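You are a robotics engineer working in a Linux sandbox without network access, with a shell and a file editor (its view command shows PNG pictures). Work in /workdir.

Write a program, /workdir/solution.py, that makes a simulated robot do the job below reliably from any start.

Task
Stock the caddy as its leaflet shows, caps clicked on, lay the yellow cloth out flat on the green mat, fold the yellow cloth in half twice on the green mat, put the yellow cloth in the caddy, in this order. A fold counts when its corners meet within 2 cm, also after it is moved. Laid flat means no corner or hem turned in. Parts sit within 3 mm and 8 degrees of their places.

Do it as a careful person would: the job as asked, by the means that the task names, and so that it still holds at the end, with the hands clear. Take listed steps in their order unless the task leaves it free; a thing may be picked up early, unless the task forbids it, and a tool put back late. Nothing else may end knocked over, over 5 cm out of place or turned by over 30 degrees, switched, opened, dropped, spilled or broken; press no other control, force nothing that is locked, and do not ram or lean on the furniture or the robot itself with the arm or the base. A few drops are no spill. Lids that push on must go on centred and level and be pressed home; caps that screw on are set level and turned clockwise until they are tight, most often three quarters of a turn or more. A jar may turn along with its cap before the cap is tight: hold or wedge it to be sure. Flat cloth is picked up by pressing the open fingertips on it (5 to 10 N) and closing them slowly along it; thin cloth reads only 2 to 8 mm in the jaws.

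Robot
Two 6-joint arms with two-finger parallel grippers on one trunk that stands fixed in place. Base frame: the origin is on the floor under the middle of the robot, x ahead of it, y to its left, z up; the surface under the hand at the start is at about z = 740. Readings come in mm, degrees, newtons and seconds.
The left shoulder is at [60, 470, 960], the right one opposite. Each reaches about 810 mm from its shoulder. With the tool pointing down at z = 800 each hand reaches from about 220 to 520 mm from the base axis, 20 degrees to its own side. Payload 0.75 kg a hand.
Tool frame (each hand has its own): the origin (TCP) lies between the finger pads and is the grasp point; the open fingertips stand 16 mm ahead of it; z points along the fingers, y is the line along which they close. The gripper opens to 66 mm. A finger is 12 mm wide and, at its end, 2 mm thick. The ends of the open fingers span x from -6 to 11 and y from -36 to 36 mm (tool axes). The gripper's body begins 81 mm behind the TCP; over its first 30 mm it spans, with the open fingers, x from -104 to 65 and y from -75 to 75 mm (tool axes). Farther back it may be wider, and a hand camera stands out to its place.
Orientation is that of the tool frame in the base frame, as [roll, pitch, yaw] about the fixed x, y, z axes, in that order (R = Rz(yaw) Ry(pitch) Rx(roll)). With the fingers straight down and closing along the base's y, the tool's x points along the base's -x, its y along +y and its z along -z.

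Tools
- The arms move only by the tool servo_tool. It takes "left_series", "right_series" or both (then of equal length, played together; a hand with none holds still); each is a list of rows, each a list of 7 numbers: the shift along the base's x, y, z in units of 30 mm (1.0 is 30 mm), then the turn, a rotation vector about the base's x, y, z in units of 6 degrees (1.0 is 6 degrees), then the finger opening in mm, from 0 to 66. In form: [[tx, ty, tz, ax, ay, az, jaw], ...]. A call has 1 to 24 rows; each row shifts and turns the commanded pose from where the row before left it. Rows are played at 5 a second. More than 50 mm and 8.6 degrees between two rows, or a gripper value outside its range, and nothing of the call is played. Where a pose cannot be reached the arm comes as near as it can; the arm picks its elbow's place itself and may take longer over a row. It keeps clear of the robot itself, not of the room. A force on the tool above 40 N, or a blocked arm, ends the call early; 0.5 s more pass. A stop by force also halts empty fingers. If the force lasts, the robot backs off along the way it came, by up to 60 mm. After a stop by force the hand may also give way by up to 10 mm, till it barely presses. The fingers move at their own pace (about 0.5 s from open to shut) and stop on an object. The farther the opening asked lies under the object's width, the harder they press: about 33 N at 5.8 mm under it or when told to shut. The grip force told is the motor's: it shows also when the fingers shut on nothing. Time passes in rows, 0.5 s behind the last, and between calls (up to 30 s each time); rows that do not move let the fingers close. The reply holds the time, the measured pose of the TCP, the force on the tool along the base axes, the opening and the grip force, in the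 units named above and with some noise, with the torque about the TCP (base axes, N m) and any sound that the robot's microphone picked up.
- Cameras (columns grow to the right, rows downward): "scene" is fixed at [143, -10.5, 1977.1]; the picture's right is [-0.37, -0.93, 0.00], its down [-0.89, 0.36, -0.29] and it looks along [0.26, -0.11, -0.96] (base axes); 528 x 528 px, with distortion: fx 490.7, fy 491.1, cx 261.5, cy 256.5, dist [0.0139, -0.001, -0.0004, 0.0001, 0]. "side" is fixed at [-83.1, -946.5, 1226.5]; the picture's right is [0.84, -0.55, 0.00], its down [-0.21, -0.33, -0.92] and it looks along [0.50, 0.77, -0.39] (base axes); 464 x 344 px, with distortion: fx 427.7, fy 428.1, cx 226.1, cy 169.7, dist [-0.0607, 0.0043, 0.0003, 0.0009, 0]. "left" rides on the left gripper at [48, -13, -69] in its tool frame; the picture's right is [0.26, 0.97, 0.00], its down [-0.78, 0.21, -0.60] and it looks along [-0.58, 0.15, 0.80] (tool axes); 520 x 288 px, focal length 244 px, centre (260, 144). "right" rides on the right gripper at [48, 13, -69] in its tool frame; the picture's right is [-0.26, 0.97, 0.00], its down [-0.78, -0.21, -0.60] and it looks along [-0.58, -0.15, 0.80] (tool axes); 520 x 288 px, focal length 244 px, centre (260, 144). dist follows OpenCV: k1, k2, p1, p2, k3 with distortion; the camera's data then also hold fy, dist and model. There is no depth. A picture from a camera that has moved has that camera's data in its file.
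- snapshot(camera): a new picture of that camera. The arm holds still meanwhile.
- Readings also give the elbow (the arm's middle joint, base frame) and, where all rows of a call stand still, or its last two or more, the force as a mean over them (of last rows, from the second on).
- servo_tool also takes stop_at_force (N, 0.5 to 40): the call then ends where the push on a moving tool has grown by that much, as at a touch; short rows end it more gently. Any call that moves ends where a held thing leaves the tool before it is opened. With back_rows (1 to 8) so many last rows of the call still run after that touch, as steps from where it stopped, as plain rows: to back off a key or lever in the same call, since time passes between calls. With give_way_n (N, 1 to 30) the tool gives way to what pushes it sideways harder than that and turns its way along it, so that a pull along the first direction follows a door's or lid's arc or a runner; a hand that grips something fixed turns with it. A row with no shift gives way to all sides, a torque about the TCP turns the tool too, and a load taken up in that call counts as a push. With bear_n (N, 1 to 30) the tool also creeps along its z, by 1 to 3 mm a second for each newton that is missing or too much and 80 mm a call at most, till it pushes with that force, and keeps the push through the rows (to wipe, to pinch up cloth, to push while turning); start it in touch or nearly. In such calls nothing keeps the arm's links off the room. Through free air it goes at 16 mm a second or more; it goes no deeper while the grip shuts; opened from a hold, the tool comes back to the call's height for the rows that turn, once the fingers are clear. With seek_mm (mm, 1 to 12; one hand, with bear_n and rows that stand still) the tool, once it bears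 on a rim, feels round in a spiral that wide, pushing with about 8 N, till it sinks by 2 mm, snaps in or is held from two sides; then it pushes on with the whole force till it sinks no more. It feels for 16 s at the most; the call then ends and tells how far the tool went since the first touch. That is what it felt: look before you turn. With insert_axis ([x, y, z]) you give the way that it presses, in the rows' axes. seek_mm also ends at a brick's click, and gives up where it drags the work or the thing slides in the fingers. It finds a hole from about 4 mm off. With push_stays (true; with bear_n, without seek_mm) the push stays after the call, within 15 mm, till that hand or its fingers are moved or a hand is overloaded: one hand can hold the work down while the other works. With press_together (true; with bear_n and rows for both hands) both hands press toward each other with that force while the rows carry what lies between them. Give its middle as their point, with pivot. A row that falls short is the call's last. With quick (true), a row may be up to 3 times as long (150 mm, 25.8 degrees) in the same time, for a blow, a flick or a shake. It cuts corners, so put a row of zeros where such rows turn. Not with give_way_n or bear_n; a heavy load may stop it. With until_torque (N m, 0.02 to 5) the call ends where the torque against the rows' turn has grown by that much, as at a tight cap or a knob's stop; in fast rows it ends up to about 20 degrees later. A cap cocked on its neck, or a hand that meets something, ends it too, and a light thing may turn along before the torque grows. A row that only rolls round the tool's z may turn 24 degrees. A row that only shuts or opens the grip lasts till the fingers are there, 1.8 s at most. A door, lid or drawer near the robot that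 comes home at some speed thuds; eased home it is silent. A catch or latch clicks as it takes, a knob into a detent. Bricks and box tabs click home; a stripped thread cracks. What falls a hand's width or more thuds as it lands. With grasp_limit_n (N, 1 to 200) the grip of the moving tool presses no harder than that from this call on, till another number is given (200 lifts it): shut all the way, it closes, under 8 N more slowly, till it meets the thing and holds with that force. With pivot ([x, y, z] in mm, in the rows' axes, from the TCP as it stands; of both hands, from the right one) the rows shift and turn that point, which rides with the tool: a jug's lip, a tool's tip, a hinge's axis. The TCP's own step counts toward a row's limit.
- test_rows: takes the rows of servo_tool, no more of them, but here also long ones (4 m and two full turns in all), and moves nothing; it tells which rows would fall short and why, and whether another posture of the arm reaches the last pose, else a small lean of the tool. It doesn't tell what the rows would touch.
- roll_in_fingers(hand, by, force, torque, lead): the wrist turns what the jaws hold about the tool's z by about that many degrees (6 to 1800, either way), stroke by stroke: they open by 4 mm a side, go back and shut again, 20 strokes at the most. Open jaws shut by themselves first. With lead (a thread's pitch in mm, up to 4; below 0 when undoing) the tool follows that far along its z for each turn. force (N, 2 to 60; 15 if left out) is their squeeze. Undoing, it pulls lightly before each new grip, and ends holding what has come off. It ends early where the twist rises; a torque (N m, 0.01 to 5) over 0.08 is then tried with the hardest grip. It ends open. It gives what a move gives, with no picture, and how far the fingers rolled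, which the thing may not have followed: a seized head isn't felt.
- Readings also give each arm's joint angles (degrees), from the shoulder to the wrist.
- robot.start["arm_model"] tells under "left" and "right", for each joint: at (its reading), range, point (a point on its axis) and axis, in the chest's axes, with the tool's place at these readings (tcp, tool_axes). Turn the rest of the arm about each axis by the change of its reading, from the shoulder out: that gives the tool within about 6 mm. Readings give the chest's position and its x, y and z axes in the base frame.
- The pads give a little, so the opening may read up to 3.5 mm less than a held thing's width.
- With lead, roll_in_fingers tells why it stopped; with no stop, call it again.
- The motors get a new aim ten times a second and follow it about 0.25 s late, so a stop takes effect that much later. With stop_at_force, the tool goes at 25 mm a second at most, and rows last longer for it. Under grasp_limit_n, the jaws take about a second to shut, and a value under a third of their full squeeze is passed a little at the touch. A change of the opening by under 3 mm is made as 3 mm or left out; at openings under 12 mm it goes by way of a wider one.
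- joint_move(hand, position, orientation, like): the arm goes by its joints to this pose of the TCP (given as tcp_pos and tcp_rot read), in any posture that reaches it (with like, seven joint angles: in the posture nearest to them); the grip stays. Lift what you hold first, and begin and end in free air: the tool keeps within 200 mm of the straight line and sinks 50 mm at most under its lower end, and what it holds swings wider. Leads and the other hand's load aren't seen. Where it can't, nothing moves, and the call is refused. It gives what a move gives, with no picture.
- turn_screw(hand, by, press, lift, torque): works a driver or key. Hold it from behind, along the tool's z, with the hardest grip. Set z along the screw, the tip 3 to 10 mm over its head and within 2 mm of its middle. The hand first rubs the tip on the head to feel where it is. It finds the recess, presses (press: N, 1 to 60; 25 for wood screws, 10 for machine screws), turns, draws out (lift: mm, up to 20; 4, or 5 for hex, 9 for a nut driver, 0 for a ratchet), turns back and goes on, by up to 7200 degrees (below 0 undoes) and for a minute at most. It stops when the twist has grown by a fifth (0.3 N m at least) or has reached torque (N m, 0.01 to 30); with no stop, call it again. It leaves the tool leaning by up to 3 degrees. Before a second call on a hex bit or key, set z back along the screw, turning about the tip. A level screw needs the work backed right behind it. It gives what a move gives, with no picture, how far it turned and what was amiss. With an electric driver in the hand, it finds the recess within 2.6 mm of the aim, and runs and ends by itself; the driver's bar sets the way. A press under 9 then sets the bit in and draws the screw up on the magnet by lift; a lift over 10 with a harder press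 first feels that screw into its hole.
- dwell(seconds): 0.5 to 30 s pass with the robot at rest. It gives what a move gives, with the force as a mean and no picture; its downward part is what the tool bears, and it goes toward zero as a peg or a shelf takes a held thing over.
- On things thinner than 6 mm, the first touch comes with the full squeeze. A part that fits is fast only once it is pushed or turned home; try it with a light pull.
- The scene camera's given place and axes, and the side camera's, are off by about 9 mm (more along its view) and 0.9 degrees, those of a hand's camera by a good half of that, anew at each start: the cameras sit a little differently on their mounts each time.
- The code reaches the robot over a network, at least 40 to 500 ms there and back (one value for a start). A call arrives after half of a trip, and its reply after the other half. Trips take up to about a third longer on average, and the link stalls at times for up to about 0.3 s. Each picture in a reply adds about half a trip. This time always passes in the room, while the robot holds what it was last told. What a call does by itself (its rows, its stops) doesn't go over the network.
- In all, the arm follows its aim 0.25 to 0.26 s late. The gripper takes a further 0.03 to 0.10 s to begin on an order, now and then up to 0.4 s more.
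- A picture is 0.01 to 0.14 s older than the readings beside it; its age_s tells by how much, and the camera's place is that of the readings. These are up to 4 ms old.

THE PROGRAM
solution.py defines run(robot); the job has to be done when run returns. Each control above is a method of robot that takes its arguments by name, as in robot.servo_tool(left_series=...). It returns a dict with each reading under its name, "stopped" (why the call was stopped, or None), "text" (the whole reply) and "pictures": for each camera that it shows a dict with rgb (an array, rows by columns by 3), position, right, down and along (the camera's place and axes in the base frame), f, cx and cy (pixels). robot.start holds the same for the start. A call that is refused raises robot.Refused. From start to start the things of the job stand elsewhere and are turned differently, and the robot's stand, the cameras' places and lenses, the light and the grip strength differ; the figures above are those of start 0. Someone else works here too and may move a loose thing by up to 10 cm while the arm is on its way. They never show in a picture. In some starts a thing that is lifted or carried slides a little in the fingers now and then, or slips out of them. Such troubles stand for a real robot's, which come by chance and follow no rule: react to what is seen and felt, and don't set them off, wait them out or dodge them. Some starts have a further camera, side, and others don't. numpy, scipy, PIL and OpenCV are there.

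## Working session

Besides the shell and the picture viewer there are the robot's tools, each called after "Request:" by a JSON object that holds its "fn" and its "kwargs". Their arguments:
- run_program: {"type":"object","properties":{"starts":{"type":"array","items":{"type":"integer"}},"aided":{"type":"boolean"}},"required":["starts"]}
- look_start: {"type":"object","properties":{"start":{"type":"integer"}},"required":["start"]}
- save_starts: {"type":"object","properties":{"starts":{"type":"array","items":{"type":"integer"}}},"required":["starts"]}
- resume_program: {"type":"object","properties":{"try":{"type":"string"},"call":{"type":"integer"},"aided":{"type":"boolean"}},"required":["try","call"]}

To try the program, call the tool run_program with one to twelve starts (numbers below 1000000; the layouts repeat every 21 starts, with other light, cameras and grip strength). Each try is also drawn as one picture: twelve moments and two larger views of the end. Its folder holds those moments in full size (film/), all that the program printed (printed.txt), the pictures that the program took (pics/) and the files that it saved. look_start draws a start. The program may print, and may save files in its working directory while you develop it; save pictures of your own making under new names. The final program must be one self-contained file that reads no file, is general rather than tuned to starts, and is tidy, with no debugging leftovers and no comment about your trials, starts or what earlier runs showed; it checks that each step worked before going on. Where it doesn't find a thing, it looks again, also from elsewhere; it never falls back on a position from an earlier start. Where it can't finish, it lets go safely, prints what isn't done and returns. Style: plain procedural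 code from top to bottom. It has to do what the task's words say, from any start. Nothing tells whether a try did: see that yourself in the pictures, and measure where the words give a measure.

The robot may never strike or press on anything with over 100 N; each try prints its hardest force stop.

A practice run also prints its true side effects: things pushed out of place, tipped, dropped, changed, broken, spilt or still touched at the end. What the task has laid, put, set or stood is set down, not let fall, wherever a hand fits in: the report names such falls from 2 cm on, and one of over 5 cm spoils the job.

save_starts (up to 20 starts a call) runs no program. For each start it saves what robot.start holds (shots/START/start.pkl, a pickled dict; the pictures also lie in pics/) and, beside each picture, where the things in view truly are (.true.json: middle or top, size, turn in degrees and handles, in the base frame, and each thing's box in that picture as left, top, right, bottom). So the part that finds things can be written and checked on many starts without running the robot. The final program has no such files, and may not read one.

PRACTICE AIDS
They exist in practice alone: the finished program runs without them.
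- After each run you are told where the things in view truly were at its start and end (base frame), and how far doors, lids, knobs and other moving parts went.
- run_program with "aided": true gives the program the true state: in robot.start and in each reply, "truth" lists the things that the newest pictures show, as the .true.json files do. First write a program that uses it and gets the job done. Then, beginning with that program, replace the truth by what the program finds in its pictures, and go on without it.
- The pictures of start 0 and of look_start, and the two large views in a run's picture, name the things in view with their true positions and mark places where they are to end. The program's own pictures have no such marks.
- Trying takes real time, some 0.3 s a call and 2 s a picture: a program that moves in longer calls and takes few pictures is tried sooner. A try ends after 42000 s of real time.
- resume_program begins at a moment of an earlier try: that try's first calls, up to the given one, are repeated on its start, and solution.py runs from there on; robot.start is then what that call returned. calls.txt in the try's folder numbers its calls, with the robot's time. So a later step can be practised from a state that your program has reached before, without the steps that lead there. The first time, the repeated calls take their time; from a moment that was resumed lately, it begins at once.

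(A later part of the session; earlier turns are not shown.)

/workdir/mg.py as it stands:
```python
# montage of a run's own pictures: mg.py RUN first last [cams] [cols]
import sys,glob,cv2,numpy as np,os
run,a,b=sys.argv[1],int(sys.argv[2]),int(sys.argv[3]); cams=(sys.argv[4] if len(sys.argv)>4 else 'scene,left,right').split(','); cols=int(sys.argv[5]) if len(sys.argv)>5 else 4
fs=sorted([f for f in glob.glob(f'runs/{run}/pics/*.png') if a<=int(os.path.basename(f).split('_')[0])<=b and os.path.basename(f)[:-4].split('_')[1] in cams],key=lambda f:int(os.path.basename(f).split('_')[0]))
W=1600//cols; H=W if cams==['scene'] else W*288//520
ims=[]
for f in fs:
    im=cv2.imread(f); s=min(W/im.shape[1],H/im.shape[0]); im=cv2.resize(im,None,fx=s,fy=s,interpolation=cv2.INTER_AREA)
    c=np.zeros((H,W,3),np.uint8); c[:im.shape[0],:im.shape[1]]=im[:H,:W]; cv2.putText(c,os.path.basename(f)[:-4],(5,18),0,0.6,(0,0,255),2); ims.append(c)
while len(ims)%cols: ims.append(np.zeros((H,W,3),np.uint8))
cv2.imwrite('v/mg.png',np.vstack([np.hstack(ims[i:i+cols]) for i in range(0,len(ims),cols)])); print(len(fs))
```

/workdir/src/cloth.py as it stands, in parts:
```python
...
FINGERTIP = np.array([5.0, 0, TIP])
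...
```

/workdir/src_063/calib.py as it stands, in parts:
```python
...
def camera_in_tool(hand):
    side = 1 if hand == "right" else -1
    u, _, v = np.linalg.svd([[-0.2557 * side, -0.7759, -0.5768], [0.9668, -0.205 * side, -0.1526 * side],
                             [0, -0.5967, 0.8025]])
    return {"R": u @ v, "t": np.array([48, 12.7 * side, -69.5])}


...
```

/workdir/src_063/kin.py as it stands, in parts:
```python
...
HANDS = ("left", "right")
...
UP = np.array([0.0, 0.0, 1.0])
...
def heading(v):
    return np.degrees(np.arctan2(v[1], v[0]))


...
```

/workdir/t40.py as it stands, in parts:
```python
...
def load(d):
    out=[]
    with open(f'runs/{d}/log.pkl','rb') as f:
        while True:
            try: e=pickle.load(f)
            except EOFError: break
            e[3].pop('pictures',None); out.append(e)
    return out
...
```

View /workdir/v/mg.png

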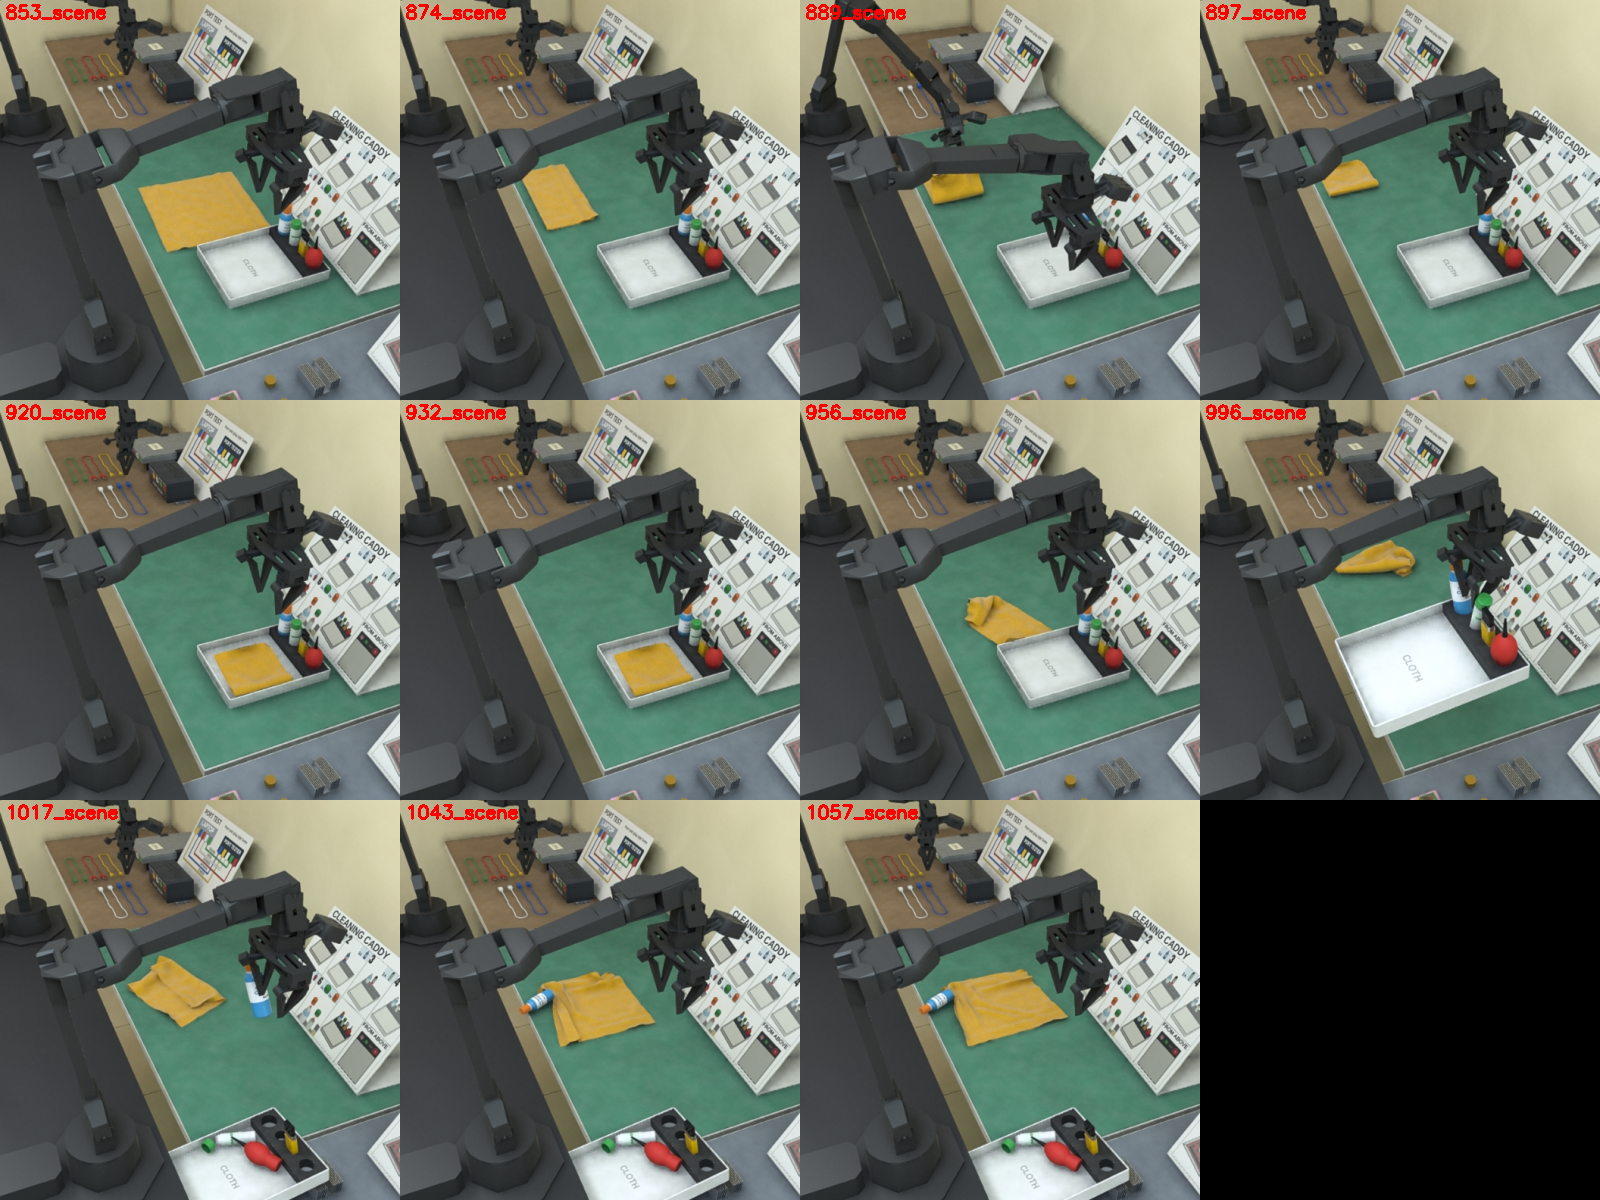

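```bash
cd /workdir; python3 mg.py 066_start114 957 1003 left,right 3; cat offl.py | head -60; sed -n 1,27p src/stock.py; sed -n 1,30p src/parts.py; sed -n 1,36p src/calib.py; grep -n "def camera_in_tool" -A14 src/*.py; grep -n "def look(" -A25 src/*.py
```

```text
9
# offline helpers: load the source modules without a robot
from dev import *
import os
def dbg(*a):
    if not QUIET: print(*a)
QUIET=True
for m in ('kin','cam','motion','calib','survey','parts','stock','cloth','fold','main'):
    if os.path.exists(f'/workdir/src/{m}.py'): exec(open(f'/workdir/src/{m}.py').read())
class FakeRobot:
    Refused=RuntimeError
    def __init__(s,start): s.start=start
    def snapshot(s,camera): return {'pictures':{camera:s.pic}}
def view_of(p):
    S['reading']=p['read'];S['robot'].pic=p
    v=look(p['cam']);v['n']=p['n'];v['truth']=p.get('truth');return v
def fresh(run):
    L=load(run);begin(FakeRobot(L[0][3]));return L
def dots(im,px,c=(255,0,255),r=1):
    for u in np.reshape(px,(-1,2)):
        if abs(u).max()<2000: cv2.circle(im,(int(u[0]*16),int(u[1]*16)),int(r*16),c,-1,cv2.LINE_AA,4)
    return im
def views_of(run,cams=None,a=0,b=1e9):
    L=fresh(run);st=[]
    with open(run+'/state.pkl','rb') as f:
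        while True:
            try: st.append(pickle.load(f))
            except EOFError: break
    rb=S['robot'];S.update(st[-1][1][0]);S['robot']=rb;S.setdefault('aside',{})
    return [view_of(p) for p in pics(run,cams) if a<=p['n']<=b and p['read'] is not None],st[-1][1][1]

def on_plane(view, pixels, z):
    d = rays(view, pixels)
    return view["t"] + d * (z - view["t"][2]) / np.minimum(d[..., 2:], -1e-3)

def rays(view, pixels):
    seen = (np.asarray(pixels, float) - view["centre"]) / view["f"]
    xy = seen
    for _ in range(4):
        r2 = (xy**2).sum(-1, keepdims=True)
        xy = seen / (1 + view["k"][0] * r2 + view["k"][1] * r2**2)
    d = np.concatenate([xy, np.ones_like(xy[..., :1])], -1) @ view["R"].T
    return d / np.linalg.norm(d, axis=-1, keepdims=True)



# ---------------------------------------------------------------- stocking the caddy

HOLES = {"bottle": (101.5, 69.5), "tube": (101.5, 21.7), "brush": (101.5, -20), "puffer": (101.5, -67.3)}
CLOSES = {"lid": "tube", "cap": "bottle"}
SEAT_HEIGHT = {"bottle": 4, "tube": 4, "brush": 4, "puffer": 4, "lid": 76, "cap": 90}  # of the foot, over the mat
ENTRY_HEIGHT = {"bottle": 26, "tube": 26, "brush": 26, "puffer": 26, "lid": 87, "cap": 110}
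GRIP_HEIGHT = {"bottle": 60, "tube": 60, "brush": 62, "puffer": 50, "lid": 10, "cap": 12}
GRIP_FORCE = {"bottle": 25, "tube": 20, "brush": 25, "puffer": 28, "lid": 28, "cap": 28}
SQUEEZED = {"puffer": (31, 72)}  # heights between which the grip changes a part's outline
PAD = np.array([4.0, 0, 8])  # the middle of the pads, in the tool's frame
CARRY_HEIGHT = 122.0
EARLY = 6.5  # a part that stops so far above its seat's mouth hangs lower in the fingers than it looked
PART_VIEWS = {"right": [((380, -430, 1020), 0, -20), ((360, -240, 1020), 20, -22), ((350, -100, 985), 50, -8)],
              "left": [((345, 130, 1000), -48, -14)]}


def seat_of(name):
    return from_caddy(np.array([*HOLES[CLOSES.get(name, name)], SEAT_HEIGHT[name]], float))


def grip_width(name, across=0):
    if name == "brush":
        return 2 * (section(name, 50)[0] if across else BRUSH_HALF_WIDTH)
    return 2 * section(name, GRIP_HEIGHT[name])[0]



# ---------------------------------------------------------------- finding the parts

# Profiles from the foot up: height, radius and the colour above that height. For the flat brush, half its thickness.
PROFILES = {
    "bottle": [(0, 17, "blue"), (28, 17, "pale"), (68, 17, "blue"), (75, 16.5, "blue"), (82, 11, "pale"),
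               (86, 11, "pale"), (87, 9, "pale"), (96, 9, "pale"), (97, 6, "pale"), (106, 6, "pale")],
    "tube": [(0, 12, "pale"), (72, 12, "pale"), (73, 11, "pale"), (76, 11, "pale"), (77, 8, "any"), (83, 8, "any")],
    "brush": [(0, 7, "yellow"), (30, 7, "yellow"), (58, 5, "any"), (67, 5, "dark"), (68, 4.2, "dark"), (90, 4.2, "dark")],
    "puffer": [(0, 14, "red"), (26, 14, "red"), (32, 18, "red"), (40, 20.4, "red"), (48, 21, "red"), (57, 19.6, "red"),
               (65, 16, "red"), (71, 11, "red"), (75, 4.5, "dark"), (112, 1.5, "dark")],
    "lid": [(0, 12.3, "green"), (16, 12.3, "green")],
    "cap": [(0, 11, "orange"), (24, 11, "orange")]}
BRUSH_HALF_WIDTH = 12.6
HUES = {"blue": (205, 22, 0.5), "red": (0, 13, 0.6), "orange": (23, 9, 0.45), "yellow": (45, 10, 0.62),
        "green": (122, 17, 0.45), "cloth": (40, 17, 0.4)}


def colour_map(view, colour):
    """How much each pixel looks like a colour, from 0 to 1."""
    maps = view.setdefault("maps", {})
    if colour not in maps:
        hue, sat, val = hue_sat_val(view)
        level = mat_brightness(view)
        if colour == "mat":
            maps[colour] = mat_colour(view) * (1 - colour_map(view, "green"))
        elif colour == "any":
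            maps[colour] = 1 - colour_map(view, "mat")
        elif colour == "pale":
            maps[colour] = ramp(sat, 0.3 + 0.12 * hue_near(hue, 80, 45), 0.2) * ramp(val, 0.5 * level, 0.7 * level)
# ---------------------------------------------------------------- colours

def hue_sat_val(view):
    """Hue in degrees, saturation and brightness, with the camera's colour cast taken out once it is known."""
    if "hsv" not in view:
        rgb = view["rgb"].astype(np.float32) * S["gain"].get(view["name"], np.ones(3)).astype(np.float32) / 255
        view["hsv"] = cv2.split(cv2.cvtColor(cv2.GaussianBlur(rgb, (0, 0), 0.7), cv2.COLOR_RGB2HSV))
    return view["hsv"]


def ramp(value, low, high):
    return np.clip((value - low) / (high - low), 0, 1)


def hue_near(hue, middle, width, soft=4.0):
    return ramp(width - np.abs(wrap(hue - middle)), -soft, soft)


def mat_colour(view):
    hue, sat, val = hue_sat_val(view)
    return hue_near(hue, 152, 35) * ramp(sat, 0.15, 0.25) * ramp(val, 0.1, 0.16)


def mat_brightness(view):
    on_mat = mat_colour(view) > 0.9
    return float(np.median(hue_sat_val(view)[2][on_mat])) if on_mat.sum() > 200 else 0.4


# ---------------------------------------------------------------- the caddy, and calibration on it

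# In the caddy's own frame: origin under its middle, x towards the rack.
CADDY_LOW, CADDY_HIGH = np.array([-133.0, -100, 0]), np.array([133.0, 100, 28])
RACK_LOW, RACK_HIGH = np.array([72.0, -97, 4]), np.array([130.0, 97, 26])
TRAY_MIDDLE, TRAY_HALF = np.array([-29.0, 0, 4]), np.array([101.0, 97])
MODEL_SPREAD = np.array([1.2, 0.8, 0.8, 2.5, 2.5, 2.5, 14, 5, 3, 0.4, 0.4, 0.4, 4, 4, 7])

src/calib.py:48:def camera_in_tool(hand):
src/calib.py-49-    side = 1 if hand == "right" else -1
src/calib.py-50-    u, _, v = np.linalg.svd([[-0.2557 * side, -0.7759, -0.5768], [0.9668, -0.205 * side, -0.1526 * side],
src/calib.py-51-                             [0, -0.5967, 0.8025]])
src/calib.py-52-    return {"R": u @ v, "t": np.array([48, 12.7 * side, -69.5])}
src/calib.py-53-
src/calib.py-54-
src/calib.py-55-def finger_outline(opening):
src/calib.py-56-    """Samples of the fingertips' edges that the hand's own camera sees, in the tool's frame."""
src/calib.py-57-    out = []
src/calib.py-58-    for side in (-1, 1):
src/calib.py-59-        y = opening / 2
src/calib.py-60-        far, near = np.array([0.1, side * (y + 0.35), 16]), np.array([10.0, side * (y + 0.55), 16.4])
src/calib.py-61-        inner, outer = np.array([-0.347, side * 0.09, -1]), np.array([0.216, side * 0.4, -1])
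src/calib.py-62-        back = near + [0, side * 0.5, 0]
src/calib.py:92:def look(name):
src/calib.py-93-    raw = raw_view(name, call("snapshot", camera=name)["pictures"][name])
src/calib.py-94-    if name not in HANDS:
src/calib.py-95-        return nudged(raw, S["model"][name])
src/calib.py-96-    raw["chain"] = chain(name, read_joints(name))
src/calib.py-97-    raw["free"] = clear_of_fingers(raw, reading(name, "gripper_width"))
src/calib.py-98-    return dict(calibrated(raw, S["model"][name]), raw=raw)
src/calib.py-99-
src/calib.py-100-
src/calib.py-101-def fit_mount(hand, views):
src/calib.py-102-    """Finds how the camera sits on the hand from the outline of the open fingers."""
src/calib.py-103-    background = np.max([view["rgb"].max(2) for view in views], 0)
src/calib.py-104-    image = cv2.GaussianBlur(np.minimum(background, 130).astype(np.float32), (0, 0), 0.7)
src/calib.py-105-    camera = dict(views[0], **camera_in_tool(hand), free=np.ones(image.shape, np.float32))
src/calib.py-106-    samples, x = finger_outline(OPEN), np.zeros(6)
src/calib.py-107-    for radius in (40, 25, 12, 6, 3):
src/calib.py-108-        pixels, normals, found = find_edges(nudged(camera, x), image, samples, radius, 6)
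src/calib.py-109-        edges = samples[found, :3], pixels[found], normals[found]
src/calib.py-110-        x = least_squares(lambda x: np.r_[softened(edge_errors(nudged(camera, x), *edges), radius / 6),
src/calib.py-111-                                          0.5 * x / MODEL_SPREAD[9:]], x).x
src/calib.py-112-    S["model"][hand][9:] = x
src/calib.py-113-    S["fingers"][hand] = camera, edges
src/calib.py-114-
src/calib.py-115-
src/calib.py-116-def softened(errors, scale):
src/calib.py-117-    """Errors whose squares grow ever more slowly beyond `scale`, so that strays count little."""
```

View /workdir/v/mg.png

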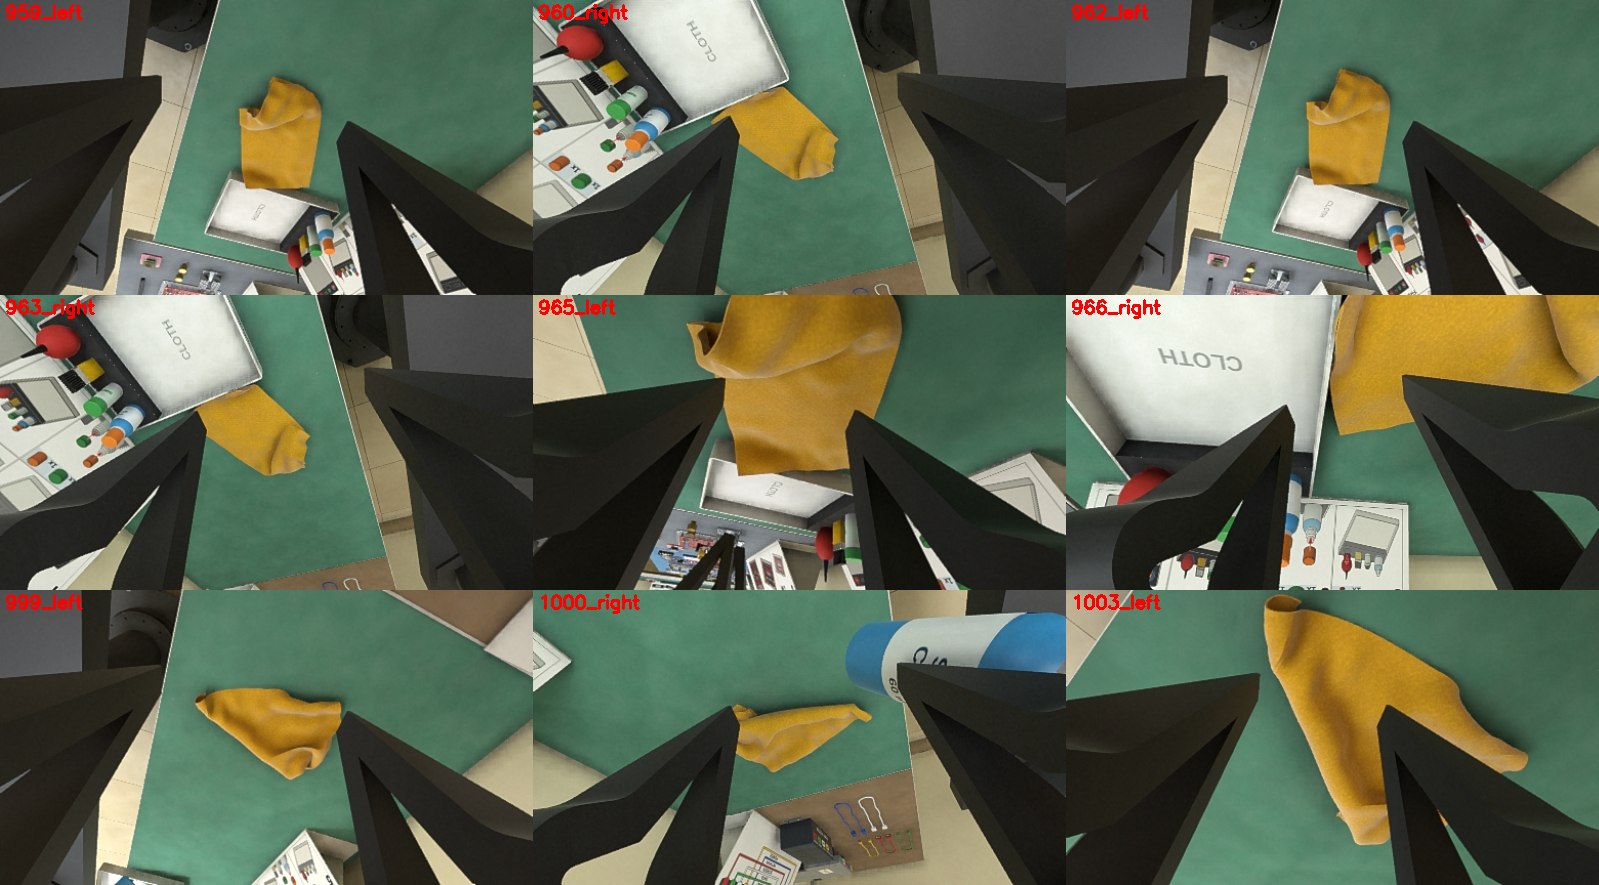

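```bash
cd /workdir && awk '$1>=919 && $1<=972 {printf "%s %.1f %s; ", $1, $2-p, ($4=="servo_tool"?"":$4)} {p=$2}' runs/066_start114/calls.txt; echo; echo; awk '$1>=281 && $1<=306 {printf "%s %.1f %s; ", $1, $2-p, ($4=="servo_tool"?"":$4)} {p=$2}' runs/066_start112/calls.txt; echo; cat > t105.py <<'EOF'
from offl import *
import json,sys
np.set_printoptions(precision=1,suppress=True,linewidth=160)
def pose_of(run,n,hand):
    j=json.load(open(f'runs/{run}/pics/{n:03d}_{hand}.json')); Rc=np.array([j['right'],j['down'],j['along']]).T
    c=camera_in_tool(hand); R=Rc@c['R'].T; return np.array(j['position'])-R@c['t'],R
if __name__=='__main__':
  for run,ns in (('066_start114',(965,966)),('066_start112',(325,326))):
    for hand,n in zip(HANDS,ns):
        p,R=pose_of(run,n,hand); print(run,hand,'tip',p+R@FINGERTIP,'x',R[:,0].round(2),'y',R[:,1].round(2),'z',R[:,2].round(2),'azimuth',round(heading(np.cross(R[:,1],UP))))
EOF
python3 t105.py; cat src/kin.py | sed -n 1,140p | grep -n "def tool_frame" -A8
```

```text
919 3.8 ; 920 0.4 snapshot; 921 0.2 snapshot; 922 2.0 ; 923 1.0 ; 924 0.9 ; 925 1.2 ; 926 14.8 ; 927 1.0 ; 928 4.3 ; 929 0.8 ; 930 0.9 ; 931 0.8 ; 932 0.9 ; 933 0.8 ; 934 0.8 ; 935 0.9 ; 936 0.9 ; 937 0.8 ; 938 0.8 ; 939 0.8 ; 940 0.9 ; 941 0.8 ; 942 5.5 ; 943 1.4 ; 944 16.8 ; 945 1.0 ; 946 1.5 ; 947 3.0 ; 948 0.9 ; 949 1.2 ; 950 0.1 snapshot; 951 1.3 ; 952 3.7 ; 953 0.1 snapshot; 954 0.2 snapshot; 955 4.4 ; 956 2.5 ; 957 0.4 snapshot; 958 1.6 ; 959 0.8 ; 960 0.8 ; 961 1.2 ; 962 5.4 ; 963 1.1 ; 964 5.4 ; 965 3.4 ; 966 2.1 ; 967 1.0 ; 968 1.4 ; 969 1.8 ; 970 1.2 ; 971 0.1 snapshot; 972 1.5 ; 

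281 0.1 snapshot; 282 3.1 ; 283 0.1 snapshot; 284 0.2 snapshot; 285 3.3 ; 286 0.3 snapshot; 287 0.2 snapshot; 288 1.8 ; 289 0.9 ; 290 0.9 ; 291 1.3 ; 292 9.8 ; 293 1.0 ; 294 4.7 ; 295 1.0 ; 296 0.8 ; 297 5.6 ; 298 1.0 ; 299 1.0 ; 300 1.3 ; 301 1.6 ; 302 1.5 ; 303 3.0 ; 304 0.1 snapshot; 305 3.1 ; 306 0.1 snapshot; 
066_start114 left tip [399.8  50.7 843.7] x [-0.2  0.9 -0.3] y [ 1.   0.1 -0.1] z [ 0.  -0.3 -0.9] azimuth -81
066_start114 right tip [ 414.7 -160.8  850.6] x [-0.9 -0.4 -0.2] y [-0.4  0.9 -0. ] z [ 0.2  0.  -1. ] azimuth 22
066_start112 left tip [369.3 112.5 848. ] x [-0.4  0.9  0.1] y [0.9 0.4 0. ] z [-0.   0.1 -1. ] azimuth -68
066_start112 right tip [ 422.4 -154.2  849.4] x [-1.  -0.1  0. ] y [-0.1  1.  -0. ] z [-0. -0. -1.] azimuth 4
59:def tool_frame(azimuth, lean, roll=0.0):
60-    """Fingers leaning from straight down towards azimuth; without roll they close along a level line."""
61-    return turn([0, 0, azimuth]) @ turn([0, -lean, 0]) @ turn([0, 0, roll]) @ np.diag([-1.0, 1, -1])
62-
63-
64-def chain(hand, q):
65-    """Axes of the six joints, a point on each, and the tool's pose."""
66-    R = turn([0, 0, q[0]])
67-    axes = [UP, R[:, 1], R[:, 1]]
```

```bash
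cd /workdir && sed -n 36,47p src/calib.py; sed -n 62,91p src/calib.py; sed -n 118,262p src/calib.py; grep -n "def raw_view" -A14 src/cam.py; grep -n "def nudged" -A6 src/*.py; grep -n "def begin" -A14 src/*.py
```

```text
def from_caddy(points, caddy=None):
    x, y, yaw = S["caddy"] if caddy is None else caddy
    return points @ turn([0, 0, yaw]).T + [x, y, TABLE]


def to_caddy(points, caddy=None):
    x, y, yaw = S["caddy"] if caddy is None else caddy
    return (points - [x, y, TABLE]) @ turn([0, 0, yaw])


        back = near + [0, side * 0.5, 0]
        out += [line_samples(far + inner, far + 25 * inner, [-1, -side, 0], 2),
                line_samples(0.9 * far + 0.1 * near, 0.15 * far + 0.85 * near, [0, -side, 3], 1),
                line_samples(back + outer, back + 19 * outer, [1, side, 1], 2)]
    return np.vstack(out)


def clear_of_fingers(view, opening):
    camera = nudged(dict(view, **camera_in_tool(view["name"])), S["model"][view["name"]][9:])
    hidden = np.zeros(view["rgb"].shape[:2], np.uint8)
    for side in (-1, 1):
        finger = np.array([[0, 0, 16], [10, 1, 16.5], [-24, 6, -54], [22, 22, -26], [28, 24, -40], [27, 24, -52],
                           [27, 4, -52], [-20, 25, -54]])
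        pixels = project(camera, (finger + [0, opening / 2, 0]) * [1, side, 1])
        cv2.fillConvexPoly(hidden, cv2.convexHull(np.clip(pixels, -3000, 3000).astype(np.int32)), 1)
    margin = 9 if view["name"] in S["fingers"] else 31
    return (1 - cv2.dilate(hidden, np.ones((margin, margin), np.uint8))).astype(np.float32)


def calibrated(raw, model):
    """A hand camera's view put right by a model: six joint offsets, a shift, and the camera's seat."""
    axes, points, _ = raw["chain"]
    view = nudged(raw, model[9:])
    for axis, point, offset in list(zip(axes, points, model))[::-1]:
        R = turn(axis * offset)
        view["R"], view["t"] = R @ view["R"], point + R @ (view["t"] - point)
    view["t"] = view["t"] + model[6:9]
    return view


    return np.sign(errors) * scale * np.sqrt(np.log1p((errors / scale)**2))


def grid(xs, ys, z):
    return np.array([[x, y, z] for x in xs for y in ys], float)


def caddy_patches(view):
    """Pairs of points on and round the caddy and a map of the colour that belongs there."""
    _, sat, val = hue_sat_val(view)
    level = mat_brightness(view)
    white = ramp(sat, 0.28, 0.18) * ramp(val, 0.9 * level, 1.2 * level)
    dark = ramp(val, 0.75 * level, 0.55 * level) * ramp(sat, 0.6, 0.45)
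    around = np.vstack([grid(np.linspace(-130, 110, 8), (-116, 116), 10), grid([-152], np.linspace(-90, 90, 6), 10)])
    patches = [(grid(np.linspace(-120, 52, 6), np.linspace(-88, 88, 6), 8), white),
               (grid((80, 101, 122), np.linspace(-88, 88, 8), 27), dark), (around, mat_colour(view))]
    return [(points, np.where(view["free"] > 0, cv2.blur(colour, (3, 3)), 0.4)) for points, colour in patches]


def search_caddy(view, near, within):
    """The caddy's place (x, y, yaw) that best explains a view, and its score from 0 to 1."""
    patches = caddy_patches(view)
    best, score = np.array(near), 0.0
    for reach, step, yaws in ((within, 15, np.arange(-24, 25, 8)), (16, 4, np.arange(-6, 7, 2))):
        shifts = grid(*[np.arange(-reach, reach + 1, step)] * 2, 0)
        centre, score = best, 0.0
        for yaw in yaws:
            caddy = centre + [0, 0, yaw]
            scores = np.mean([sample(colour, project(view, from_caddy(points, caddy) + shifts[:, None]), 0.3, 0).mean(1)
                              for points, colour in patches], 0)
            if scores.max() > score:
                best, score = caddy + shifts[scores.argmax()], scores.max()
    return best, score


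def aimed_at_caddy(view, reach, count):
    """The view with its camera turned so that the caddy appears where it is known to be: the likeliest ways."""
    patches = [(from_caddy(points), colour) for points, colour in caddy_patches(view)]
    angles = np.linspace(-reach, reach, 13)
    turns = np.array([[a, b, c, 0, 0, 0] for a in angles for b in angles for c in angles[2:11:2]])
    scores = np.array([sum(sample(colour, project(nudged(view, x), points), 0.4, 0).mean() for points, colour in patches)
                       for x in turns])
    chosen = []
    for _ in range(count):
        x = turns[scores.argmax()]
        scores[np.linalg.norm(turns - x, axis=1) < 0.35 * reach] = 0
        chosen.append(nudged(view, x))
    return chosen


def greenness(view):
    rgb = view["rgb"] * S["gain"].get(view["name"], np.ones(3))
    return cv2.GaussianBlur((rgb[..., 1] - rgb[..., 0]).astype(np.float32), (0, 0), 0.7)


def brightness(view):
    return cv2.GaussianBlur(view["rgb"].min(2).astype(np.float32), (0, 0), 0.6)


def caddy_edges(view, radius, caddy=None):
    """Points of the caddy's outline and the rack's, in the caddy's frame, with their pixels and normals."""
    eye = to_caddy(view["t"], caddy)
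    shell, rack = box_outline(CADDY_LOW, CADDY_HIGH, eye, 6), box_outline(RACK_LOW, RACK_HIGH, eye, 4)
    at_rim = eye + (rack[:, :3] - eye) * ((CADDY_HIGH[2] - eye[2]) / (rack[:, 2:3] - eye[2]))
    hidden = (np.abs(at_rim[:, :2]) > RACK_HIGH[:2] + 0.5).any(1)
    rack[hidden & (rack[:, 0] > RACK_LOW[0]), 2] = CADDY_HIGH[2]
    rack = rack[~hidden | (rack[:, 0] > RACK_LOW[0]) & (rack[:, 5] == 0)]
    R = turn([0, 0, (S["caddy"] if caddy is None else caddy)[2]])
    edges = []
    for samples, image, least in ((shell, greenness(view), 5), (rack, brightness(view), 10)):
        placed = np.c_[from_caddy(samples[:, :3], caddy), samples[:, 3:6] @ R.T, samples[:, 6:] @ R.T]
        pixels, normals, found = find_edges(view, image, placed, radius, least)
        edges.append((samples[found, :3], pixels[found], normals[found]))
    return tuple(np.vstack(column) for column in zip(*edges))


def fitted_to_caddy(view, radii, spread=(3, 3, 3, 12, 12, 12)):
    """The view with its camera moved so that the caddy's outline fits, and the edges that agree."""
    x = np.zeros(6)
    for radius in radii:
        points, pixels, normals = caddy_edges(nudged(view, x), radius)
        placed = from_caddy(points)
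        x = least_squares(lambda x: np.r_[softened(edge_errors(nudged(view, x), placed, pixels, normals), radius / 5),
                                          x / spread], x).x
    good = np.abs(edge_errors(nudged(view, x), placed, pixels, normals)) < 1.0
    return nudged(view, x), (points[good], pixels[good], normals[good])


def adjust(hand, sightings, free_caddy, scale=1.0):
    """Fits a hand's model, and if asked the caddy's place, to the edges seen in several views."""
    camera, fingers = S["fingers"][hand]

    def errors(x):
        caddy = S["caddy"] + x[15:] * free_caddy
        seen = [edge_errors(calibrated(raw, x[:15]), from_caddy(points, caddy), pixels, normals)
                for raw, (points, pixels, normals) in sightings]
        return np.r_[0.35 * softened(np.concatenate(seen), scale),
                     softened(edge_errors(nudged(camera, x[9:15]), *fingers), 0.5),
                     0.6 * x[:15] / MODEL_SPREAD, 0.001 * x[15:]]

    x = least_squares(errors, np.r_[S["model"][hand], 0, 0, 0], x_scale="jac").x
    S["model"][hand], S["caddy"] = x[:15], S["caddy"] + x[15:] * free_caddy


def learn_colour_cast(name, views):
    floor = from_caddy(grid(np.linspace(-95, 40, 8), np.linspace(-65, 65, 8), 4))
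    seen = []
    for view in views:
        pixels = project(view, floor)
        rgb = np.stack([sample(view["rgb"][..., c], pixels, order=0) for c in range(3)], 1).astype(float)
        seen += [c / c.mean() for c, free in zip(rgb, sample(view["free"], pixels, order=0))
                 if free and 0.62 * c.max() < c.min() and 90 < c.max() < 250]
    S["gain"][name] = 1 / np.median(seen, 0) if len(seen) > 10 else np.ones(3)


def first_sight(view, near, within):
    """Finds the caddy in a view whose colour cast is not known yet."""
    found = []
    for warmth in (-0.1, 0, 0.1, 0.2):
        S["gain"][view["name"]] = np.array([1 - warmth, 1, 1 + warmth])
        found.append(search_caddy(dict(view), near, within))
    dbg("first sight", view["name"], [(c.round(), round(s, 2)) for c, s in found])
    S["caddy"] = max(found, key=lambda option: option[1])[0]
    learn_colour_cast(view["name"], [view])


def calibrate_from(hand, views, free_caddy):
    """Calibrates an arm from its camera's views of the caddy. Returns the number of views that fit well."""
    raws = [view["raw"] for view in views]
    fit_mount(hand, raws)
    learn_colour_cast(hand, views)
    for raw in raws:
        raw["free"] = clear_of_fingers(raw, OPEN)
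    sightings = []
    for raw in raws:
        view = calibrated(raw, S["model"][hand])
        fits = [fitted_to_caddy(v, (9, 6, 4, 2.5))[1] for v in [view] + aimed_at_caddy(view, 8, 3)]
        sightings.append((raw, max(fits, key=lambda edges: len(edges[0]))))
    for scale in (20, 2):
        adjust(hand, [sighting for sighting in sightings if len(sighting[1][0]) > 60] or sightings, free_caddy, scale)
    for radius in (4, 2.5):
        sightings = [(raw, caddy_edges(calibrated(raw, S["model"][hand]), radius)) for raw in raws]
        adjust(hand, sightings, free_caddy)
    views = [calibrated(raw, S["model"][hand]) for raw in raws]
    learn_colour_cast(hand, views)
16:def raw_view(name, picture):
17-    """A picture with its camera as the robot reports it."""
18-    u, _, v = np.linalg.svd(np.array([picture["right"], picture["down"], picture["along"]], float).T)
19-    return {"name": name, "rgb": picture["rgb"], "R": u @ v, "t": np.array(picture["position"], float),
20-            "f": np.array([picture["f"], picture.get("fy", picture["f"])], float),
21-            "centre": np.array([picture["cx"], picture["cy"]]) - 0.5, "k": list(picture.get("dist", [0, 0]))[:2],
22-            "free": np.ones(picture["rgb"].shape[:2], np.float32)}
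23-
24-
25-def nudged(view, x):
26-    """The view with its camera turned (x[:3]) and shifted (x[3:6]) in its own axes."""
27-    return dict(view, R=view["R"] @ turn(x[:3]), t=view["t"] + view["R"] @ x[3:6])
28-
29-
30-def line_samples(a, b, outward, step):
src/cam.py:25:def nudged(view, x):
src/cam.py-26-    """The view with its camera turned (x[:3]) and shifted (x[3:6]) in its own axes."""
src/cam.py-27-    return dict(view, R=view["R"] @ turn(x[:3]), t=view["t"] + view["R"] @ x[3:6])
src/cam.py-28-
src/cam.py-29-
src/cam.py-30-def line_samples(a, b, outward, step):
src/cam.py-31-    """Rows of (point, tangent, outward direction) along a straight edge."""
src/calib.py:269:def begin(robot):
src/calib.py-270-    S.clear()
src/calib.py-271-    S.update(robot=robot, reading=robot.start, sounds="", gain={}, fingers={}, feet={}, seated=[], held=[],
src/calib.py-272-             jaw={hand: OPEN for hand in HANDS},
src/calib.py-273-             play={hand: np.zeros(6) for hand in HANDS}, push={hand: np.zeros(3) for hand in HANDS},
src/calib.py-274-             model={"left": np.zeros(15), "right": np.zeros(15), "scene": np.zeros(6)})
src/calib.py-275-
```

```bash
cd /workdir && sed -n 47,140p src/survey.py; cat t104.py | head -40; sed -n 60,130p src/stock.py
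```

```text
def viewpoint(hand, target, azimuth, lean, distance, lowest=905.0):
    """A reachable pose from which the hand's camera has `target` between the fingers."""
    camera = camera_in_tool(hand)
    for _ in range(30):
        pose = pose_with(camera["t"] + distance * camera["R"][:, 2], target, tool_frame(azimuth, lean))
        wrist_bend = joints_at(hand, pose)[4]
        if pose[0][2] < lowest:
            distance += 12
        elif np.linalg.norm(pose[0] - HAND_LENGTH * pose[1][:, 2] - SHOULDER[hand]) > 575 or wrist_bend > 119:
            lean, distance = lean + 2, distance + 4
        elif (pose[0][0] < 270 or not reachable(hand, pose)) and wrist_bend < 113:
            lean -= 3
        else:
            break
    return pose


def look_from(hand, pose):
    swing({hand: pose}, OPEN)
    return look(hand)


def calibrate(hand, unsure):
    """Calibrates an arm on the caddy, whose place is unsure by so many mm. Returns the views, and how many fit well."""
    views, S["model"][hand] = [], np.zeros(15)
    for azimuth, lean, distance, x in CALIBRATION_VIEWS[hand]:
        target = from_caddy(np.array([x, 0.0, 10.0]))
        views.append(look_from(hand, viewpoint(hand, target, radial(hand, target) + azimuth, lean, distance)))
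        if unsure and len(views) == 1:
            first_sight(views[0], S["caddy"], unsure)
    return calibrate_from(hand, views, unsure > 0)
# runs final.py's prepare() against logged pictures
import sys,time
from dev import *
import importlib.util
sp=importlib.util.spec_from_file_location('F','final.py');F=importlib.util.module_from_spec(sp);sp.loader.exec_module(F)
import fake
class Rep(fake.Kin):
    def __init__(s,run):
        s.L=load(run); s.start=s.L[0][3]; super().__init__(s.start,{}); s.i=0; s.n=0; s.log=[]
    def servo_tool(s,**kw):
        s.rep['time']=s.rep['time']+1; r=super().servo_tool(**kw)
        s.log.append(('servo',[(h,len(kw[h+'_series']),r[h+'_tcp_pos'].round().tolist(),np.round(r[h+'_joint angles']).tolist()) for h in F.HANDS if h+'_series' in kw])); return r
    def snapshot(s,camera):
        s.n+=1
        if s.n==1: return {'pictures':{camera:s.start['pictures'][camera]}}
        for j in range(s.i+1,len(s.L)):
            if s.L[j][1]=='snapshot' and s.L[j][2].get('camera')==camera:
                s.i=j; last=[l[3] for l in s.L[:j] if 'time' in l[3]][-1]
                s.rep=dict(last); s.q={h:np.delete(last[h+'_joint angles'],2)*np.array([m,1,1,m,1,m]) for h,m in(('left',-1),('right',1))}
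                s.log.append(('snap',camera,j)); return dict(last,pictures=s.L[j][3]['pictures'])
for run in sys.argv[1:]:
    r=Rep(run); F.begin(r); t=time.time(); F.prepare()
    print(run,round(time.time()-t),{h:(p.round(),round(F.heading(-R[:,0]))) for h,(p,R) in F.S['aside'].items()},F.S['caddy'],F.S['front'],{k:v.round()[:2] for k,v in F.S['feet'].items()})
    for l in r.log[:5]+r.log[-7:]: print('  ',l)
def would_reach(hand, poses):
    last, rows = tool_pose(hand), []
    for pose in poses:
        rows.append([*((pose[0] - last[0]) / 30).tolist(), *(turn_vector(pose[1] @ last[1].T) / 6).tolist(), OPEN])
        last = pose
    return not any("fall short" in key for key in call("test_rows", **{hand + "_series": rows}))


def grip_pose(name, foot, azimuth, lean):
    return pose_with(PAD, foot + GRIP_HEIGHT[name] * UP, tool_frame(azimuth, lean))


def grip_cost(name, foot, azimuth, lean, opening, rise):
    pose = grip_pose(name, foot, azimuth, lean)
    points = np.vstack(gripper_pieces(opening)) @ pose[1].T + pose[0]
    to_heap = np.linalg.norm(points[points[:, 2] < TABLE + 35, None, :2] - S["heap"][:, :2], axis=2)
    return (max(strain("right", pose), strain("right", shifted(pose, rise * UP)))
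            + 4 * max(0, 7 - clearance(points, name)) + max(0, 12 - np.min(to_heap, initial=99))
            + abs(wrap(azimuth - radial("right", foot))) / 40)


def plan_grips(name, foot, yaw):
    """Ways to carry a part to its seat, best first: lean, azimuth at the pick, azimuth at the seat, width held."""
    seat, plans = seat_of(name), []
    for lean in (0, 8, 14, 20, 26, 32, 38, 44):
        if name == "brush":
            pairs = [(yaw + k + flip, S["caddy"][2] + k, grip_width(name, k)) for k in (0, 90, -90) for flip in (-180, 0, 180)]
        else:
            azimuth = min(range(-45, 91, 15), key=lambda a: grip_cost(name, seat, a, lean, grip_width(name) + 6, 50))
            pairs = [(a, azimuth, grip_width(name)) for a in radial("right", foot) + np.arange(-90, 91, 15)]
        plans += [(grip_cost(name, foot, pick, lean, width + 16, CARRY_HEIGHT) + abs(lean - 18) / 6
                   + grip_cost(name, seat, place, lean, width + 6, 50), lean, pick, place, width)
                  for pick, place, width in pairs]
    dbg("plans", [np.round(p, 1).tolist() for p in sorted(plans)[:2]])
    return [plan[1:] for plan in sorted(plans) if plan[0] < 200]


def note_heap(views):
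    """Notes where on the mat the crumpled cloth lies."""
    places = grid(np.arange(250, 720, 10), S["caddy"][1] + np.arange(-200, 520, 10), TABLE + 4)
    free = np.array([sample(view["free"], project(view, places), order=0) for view in views])
    cloth = np.array([sample(colour_map(view, "cloth"), project(view, places)) for view in views])
    S["heap"] = places[(cloth * free).sum(0) > 0.75 * free.sum(0) + 0.2]


def note_parts(views):
    feet = {name: find_part(name, views) for name in PROFILES if name not in S["seated"]}
    S["feet"] = {name: foot for name, foot in feet.items() if foot is not None}
    note_heap(views)


def survey(hand, aside=0.0):
    return [look_from(hand, (np.add(place, (0, aside, 0)), tool_frame(azimuth, lean)))
            for place, azimuth, lean in PART_VIEWS[hand]]


def look_round(attempt):
    """Finds anew the parts that are still on the mat, from other places with each attempt."""
    views = []
    for hand in ("right", "left"):
        views += survey(hand, (40.0, 0.0, -60.0)[attempt % 3])
        swing({hand: PARKED[hand]})
    note_parts(views + [overview()])


def rise(hand, z):
    pose = tool_pose(hand)
    if pose[0][2] < z:
        go(hand, (at(pose[0], z), pose[1]))
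```

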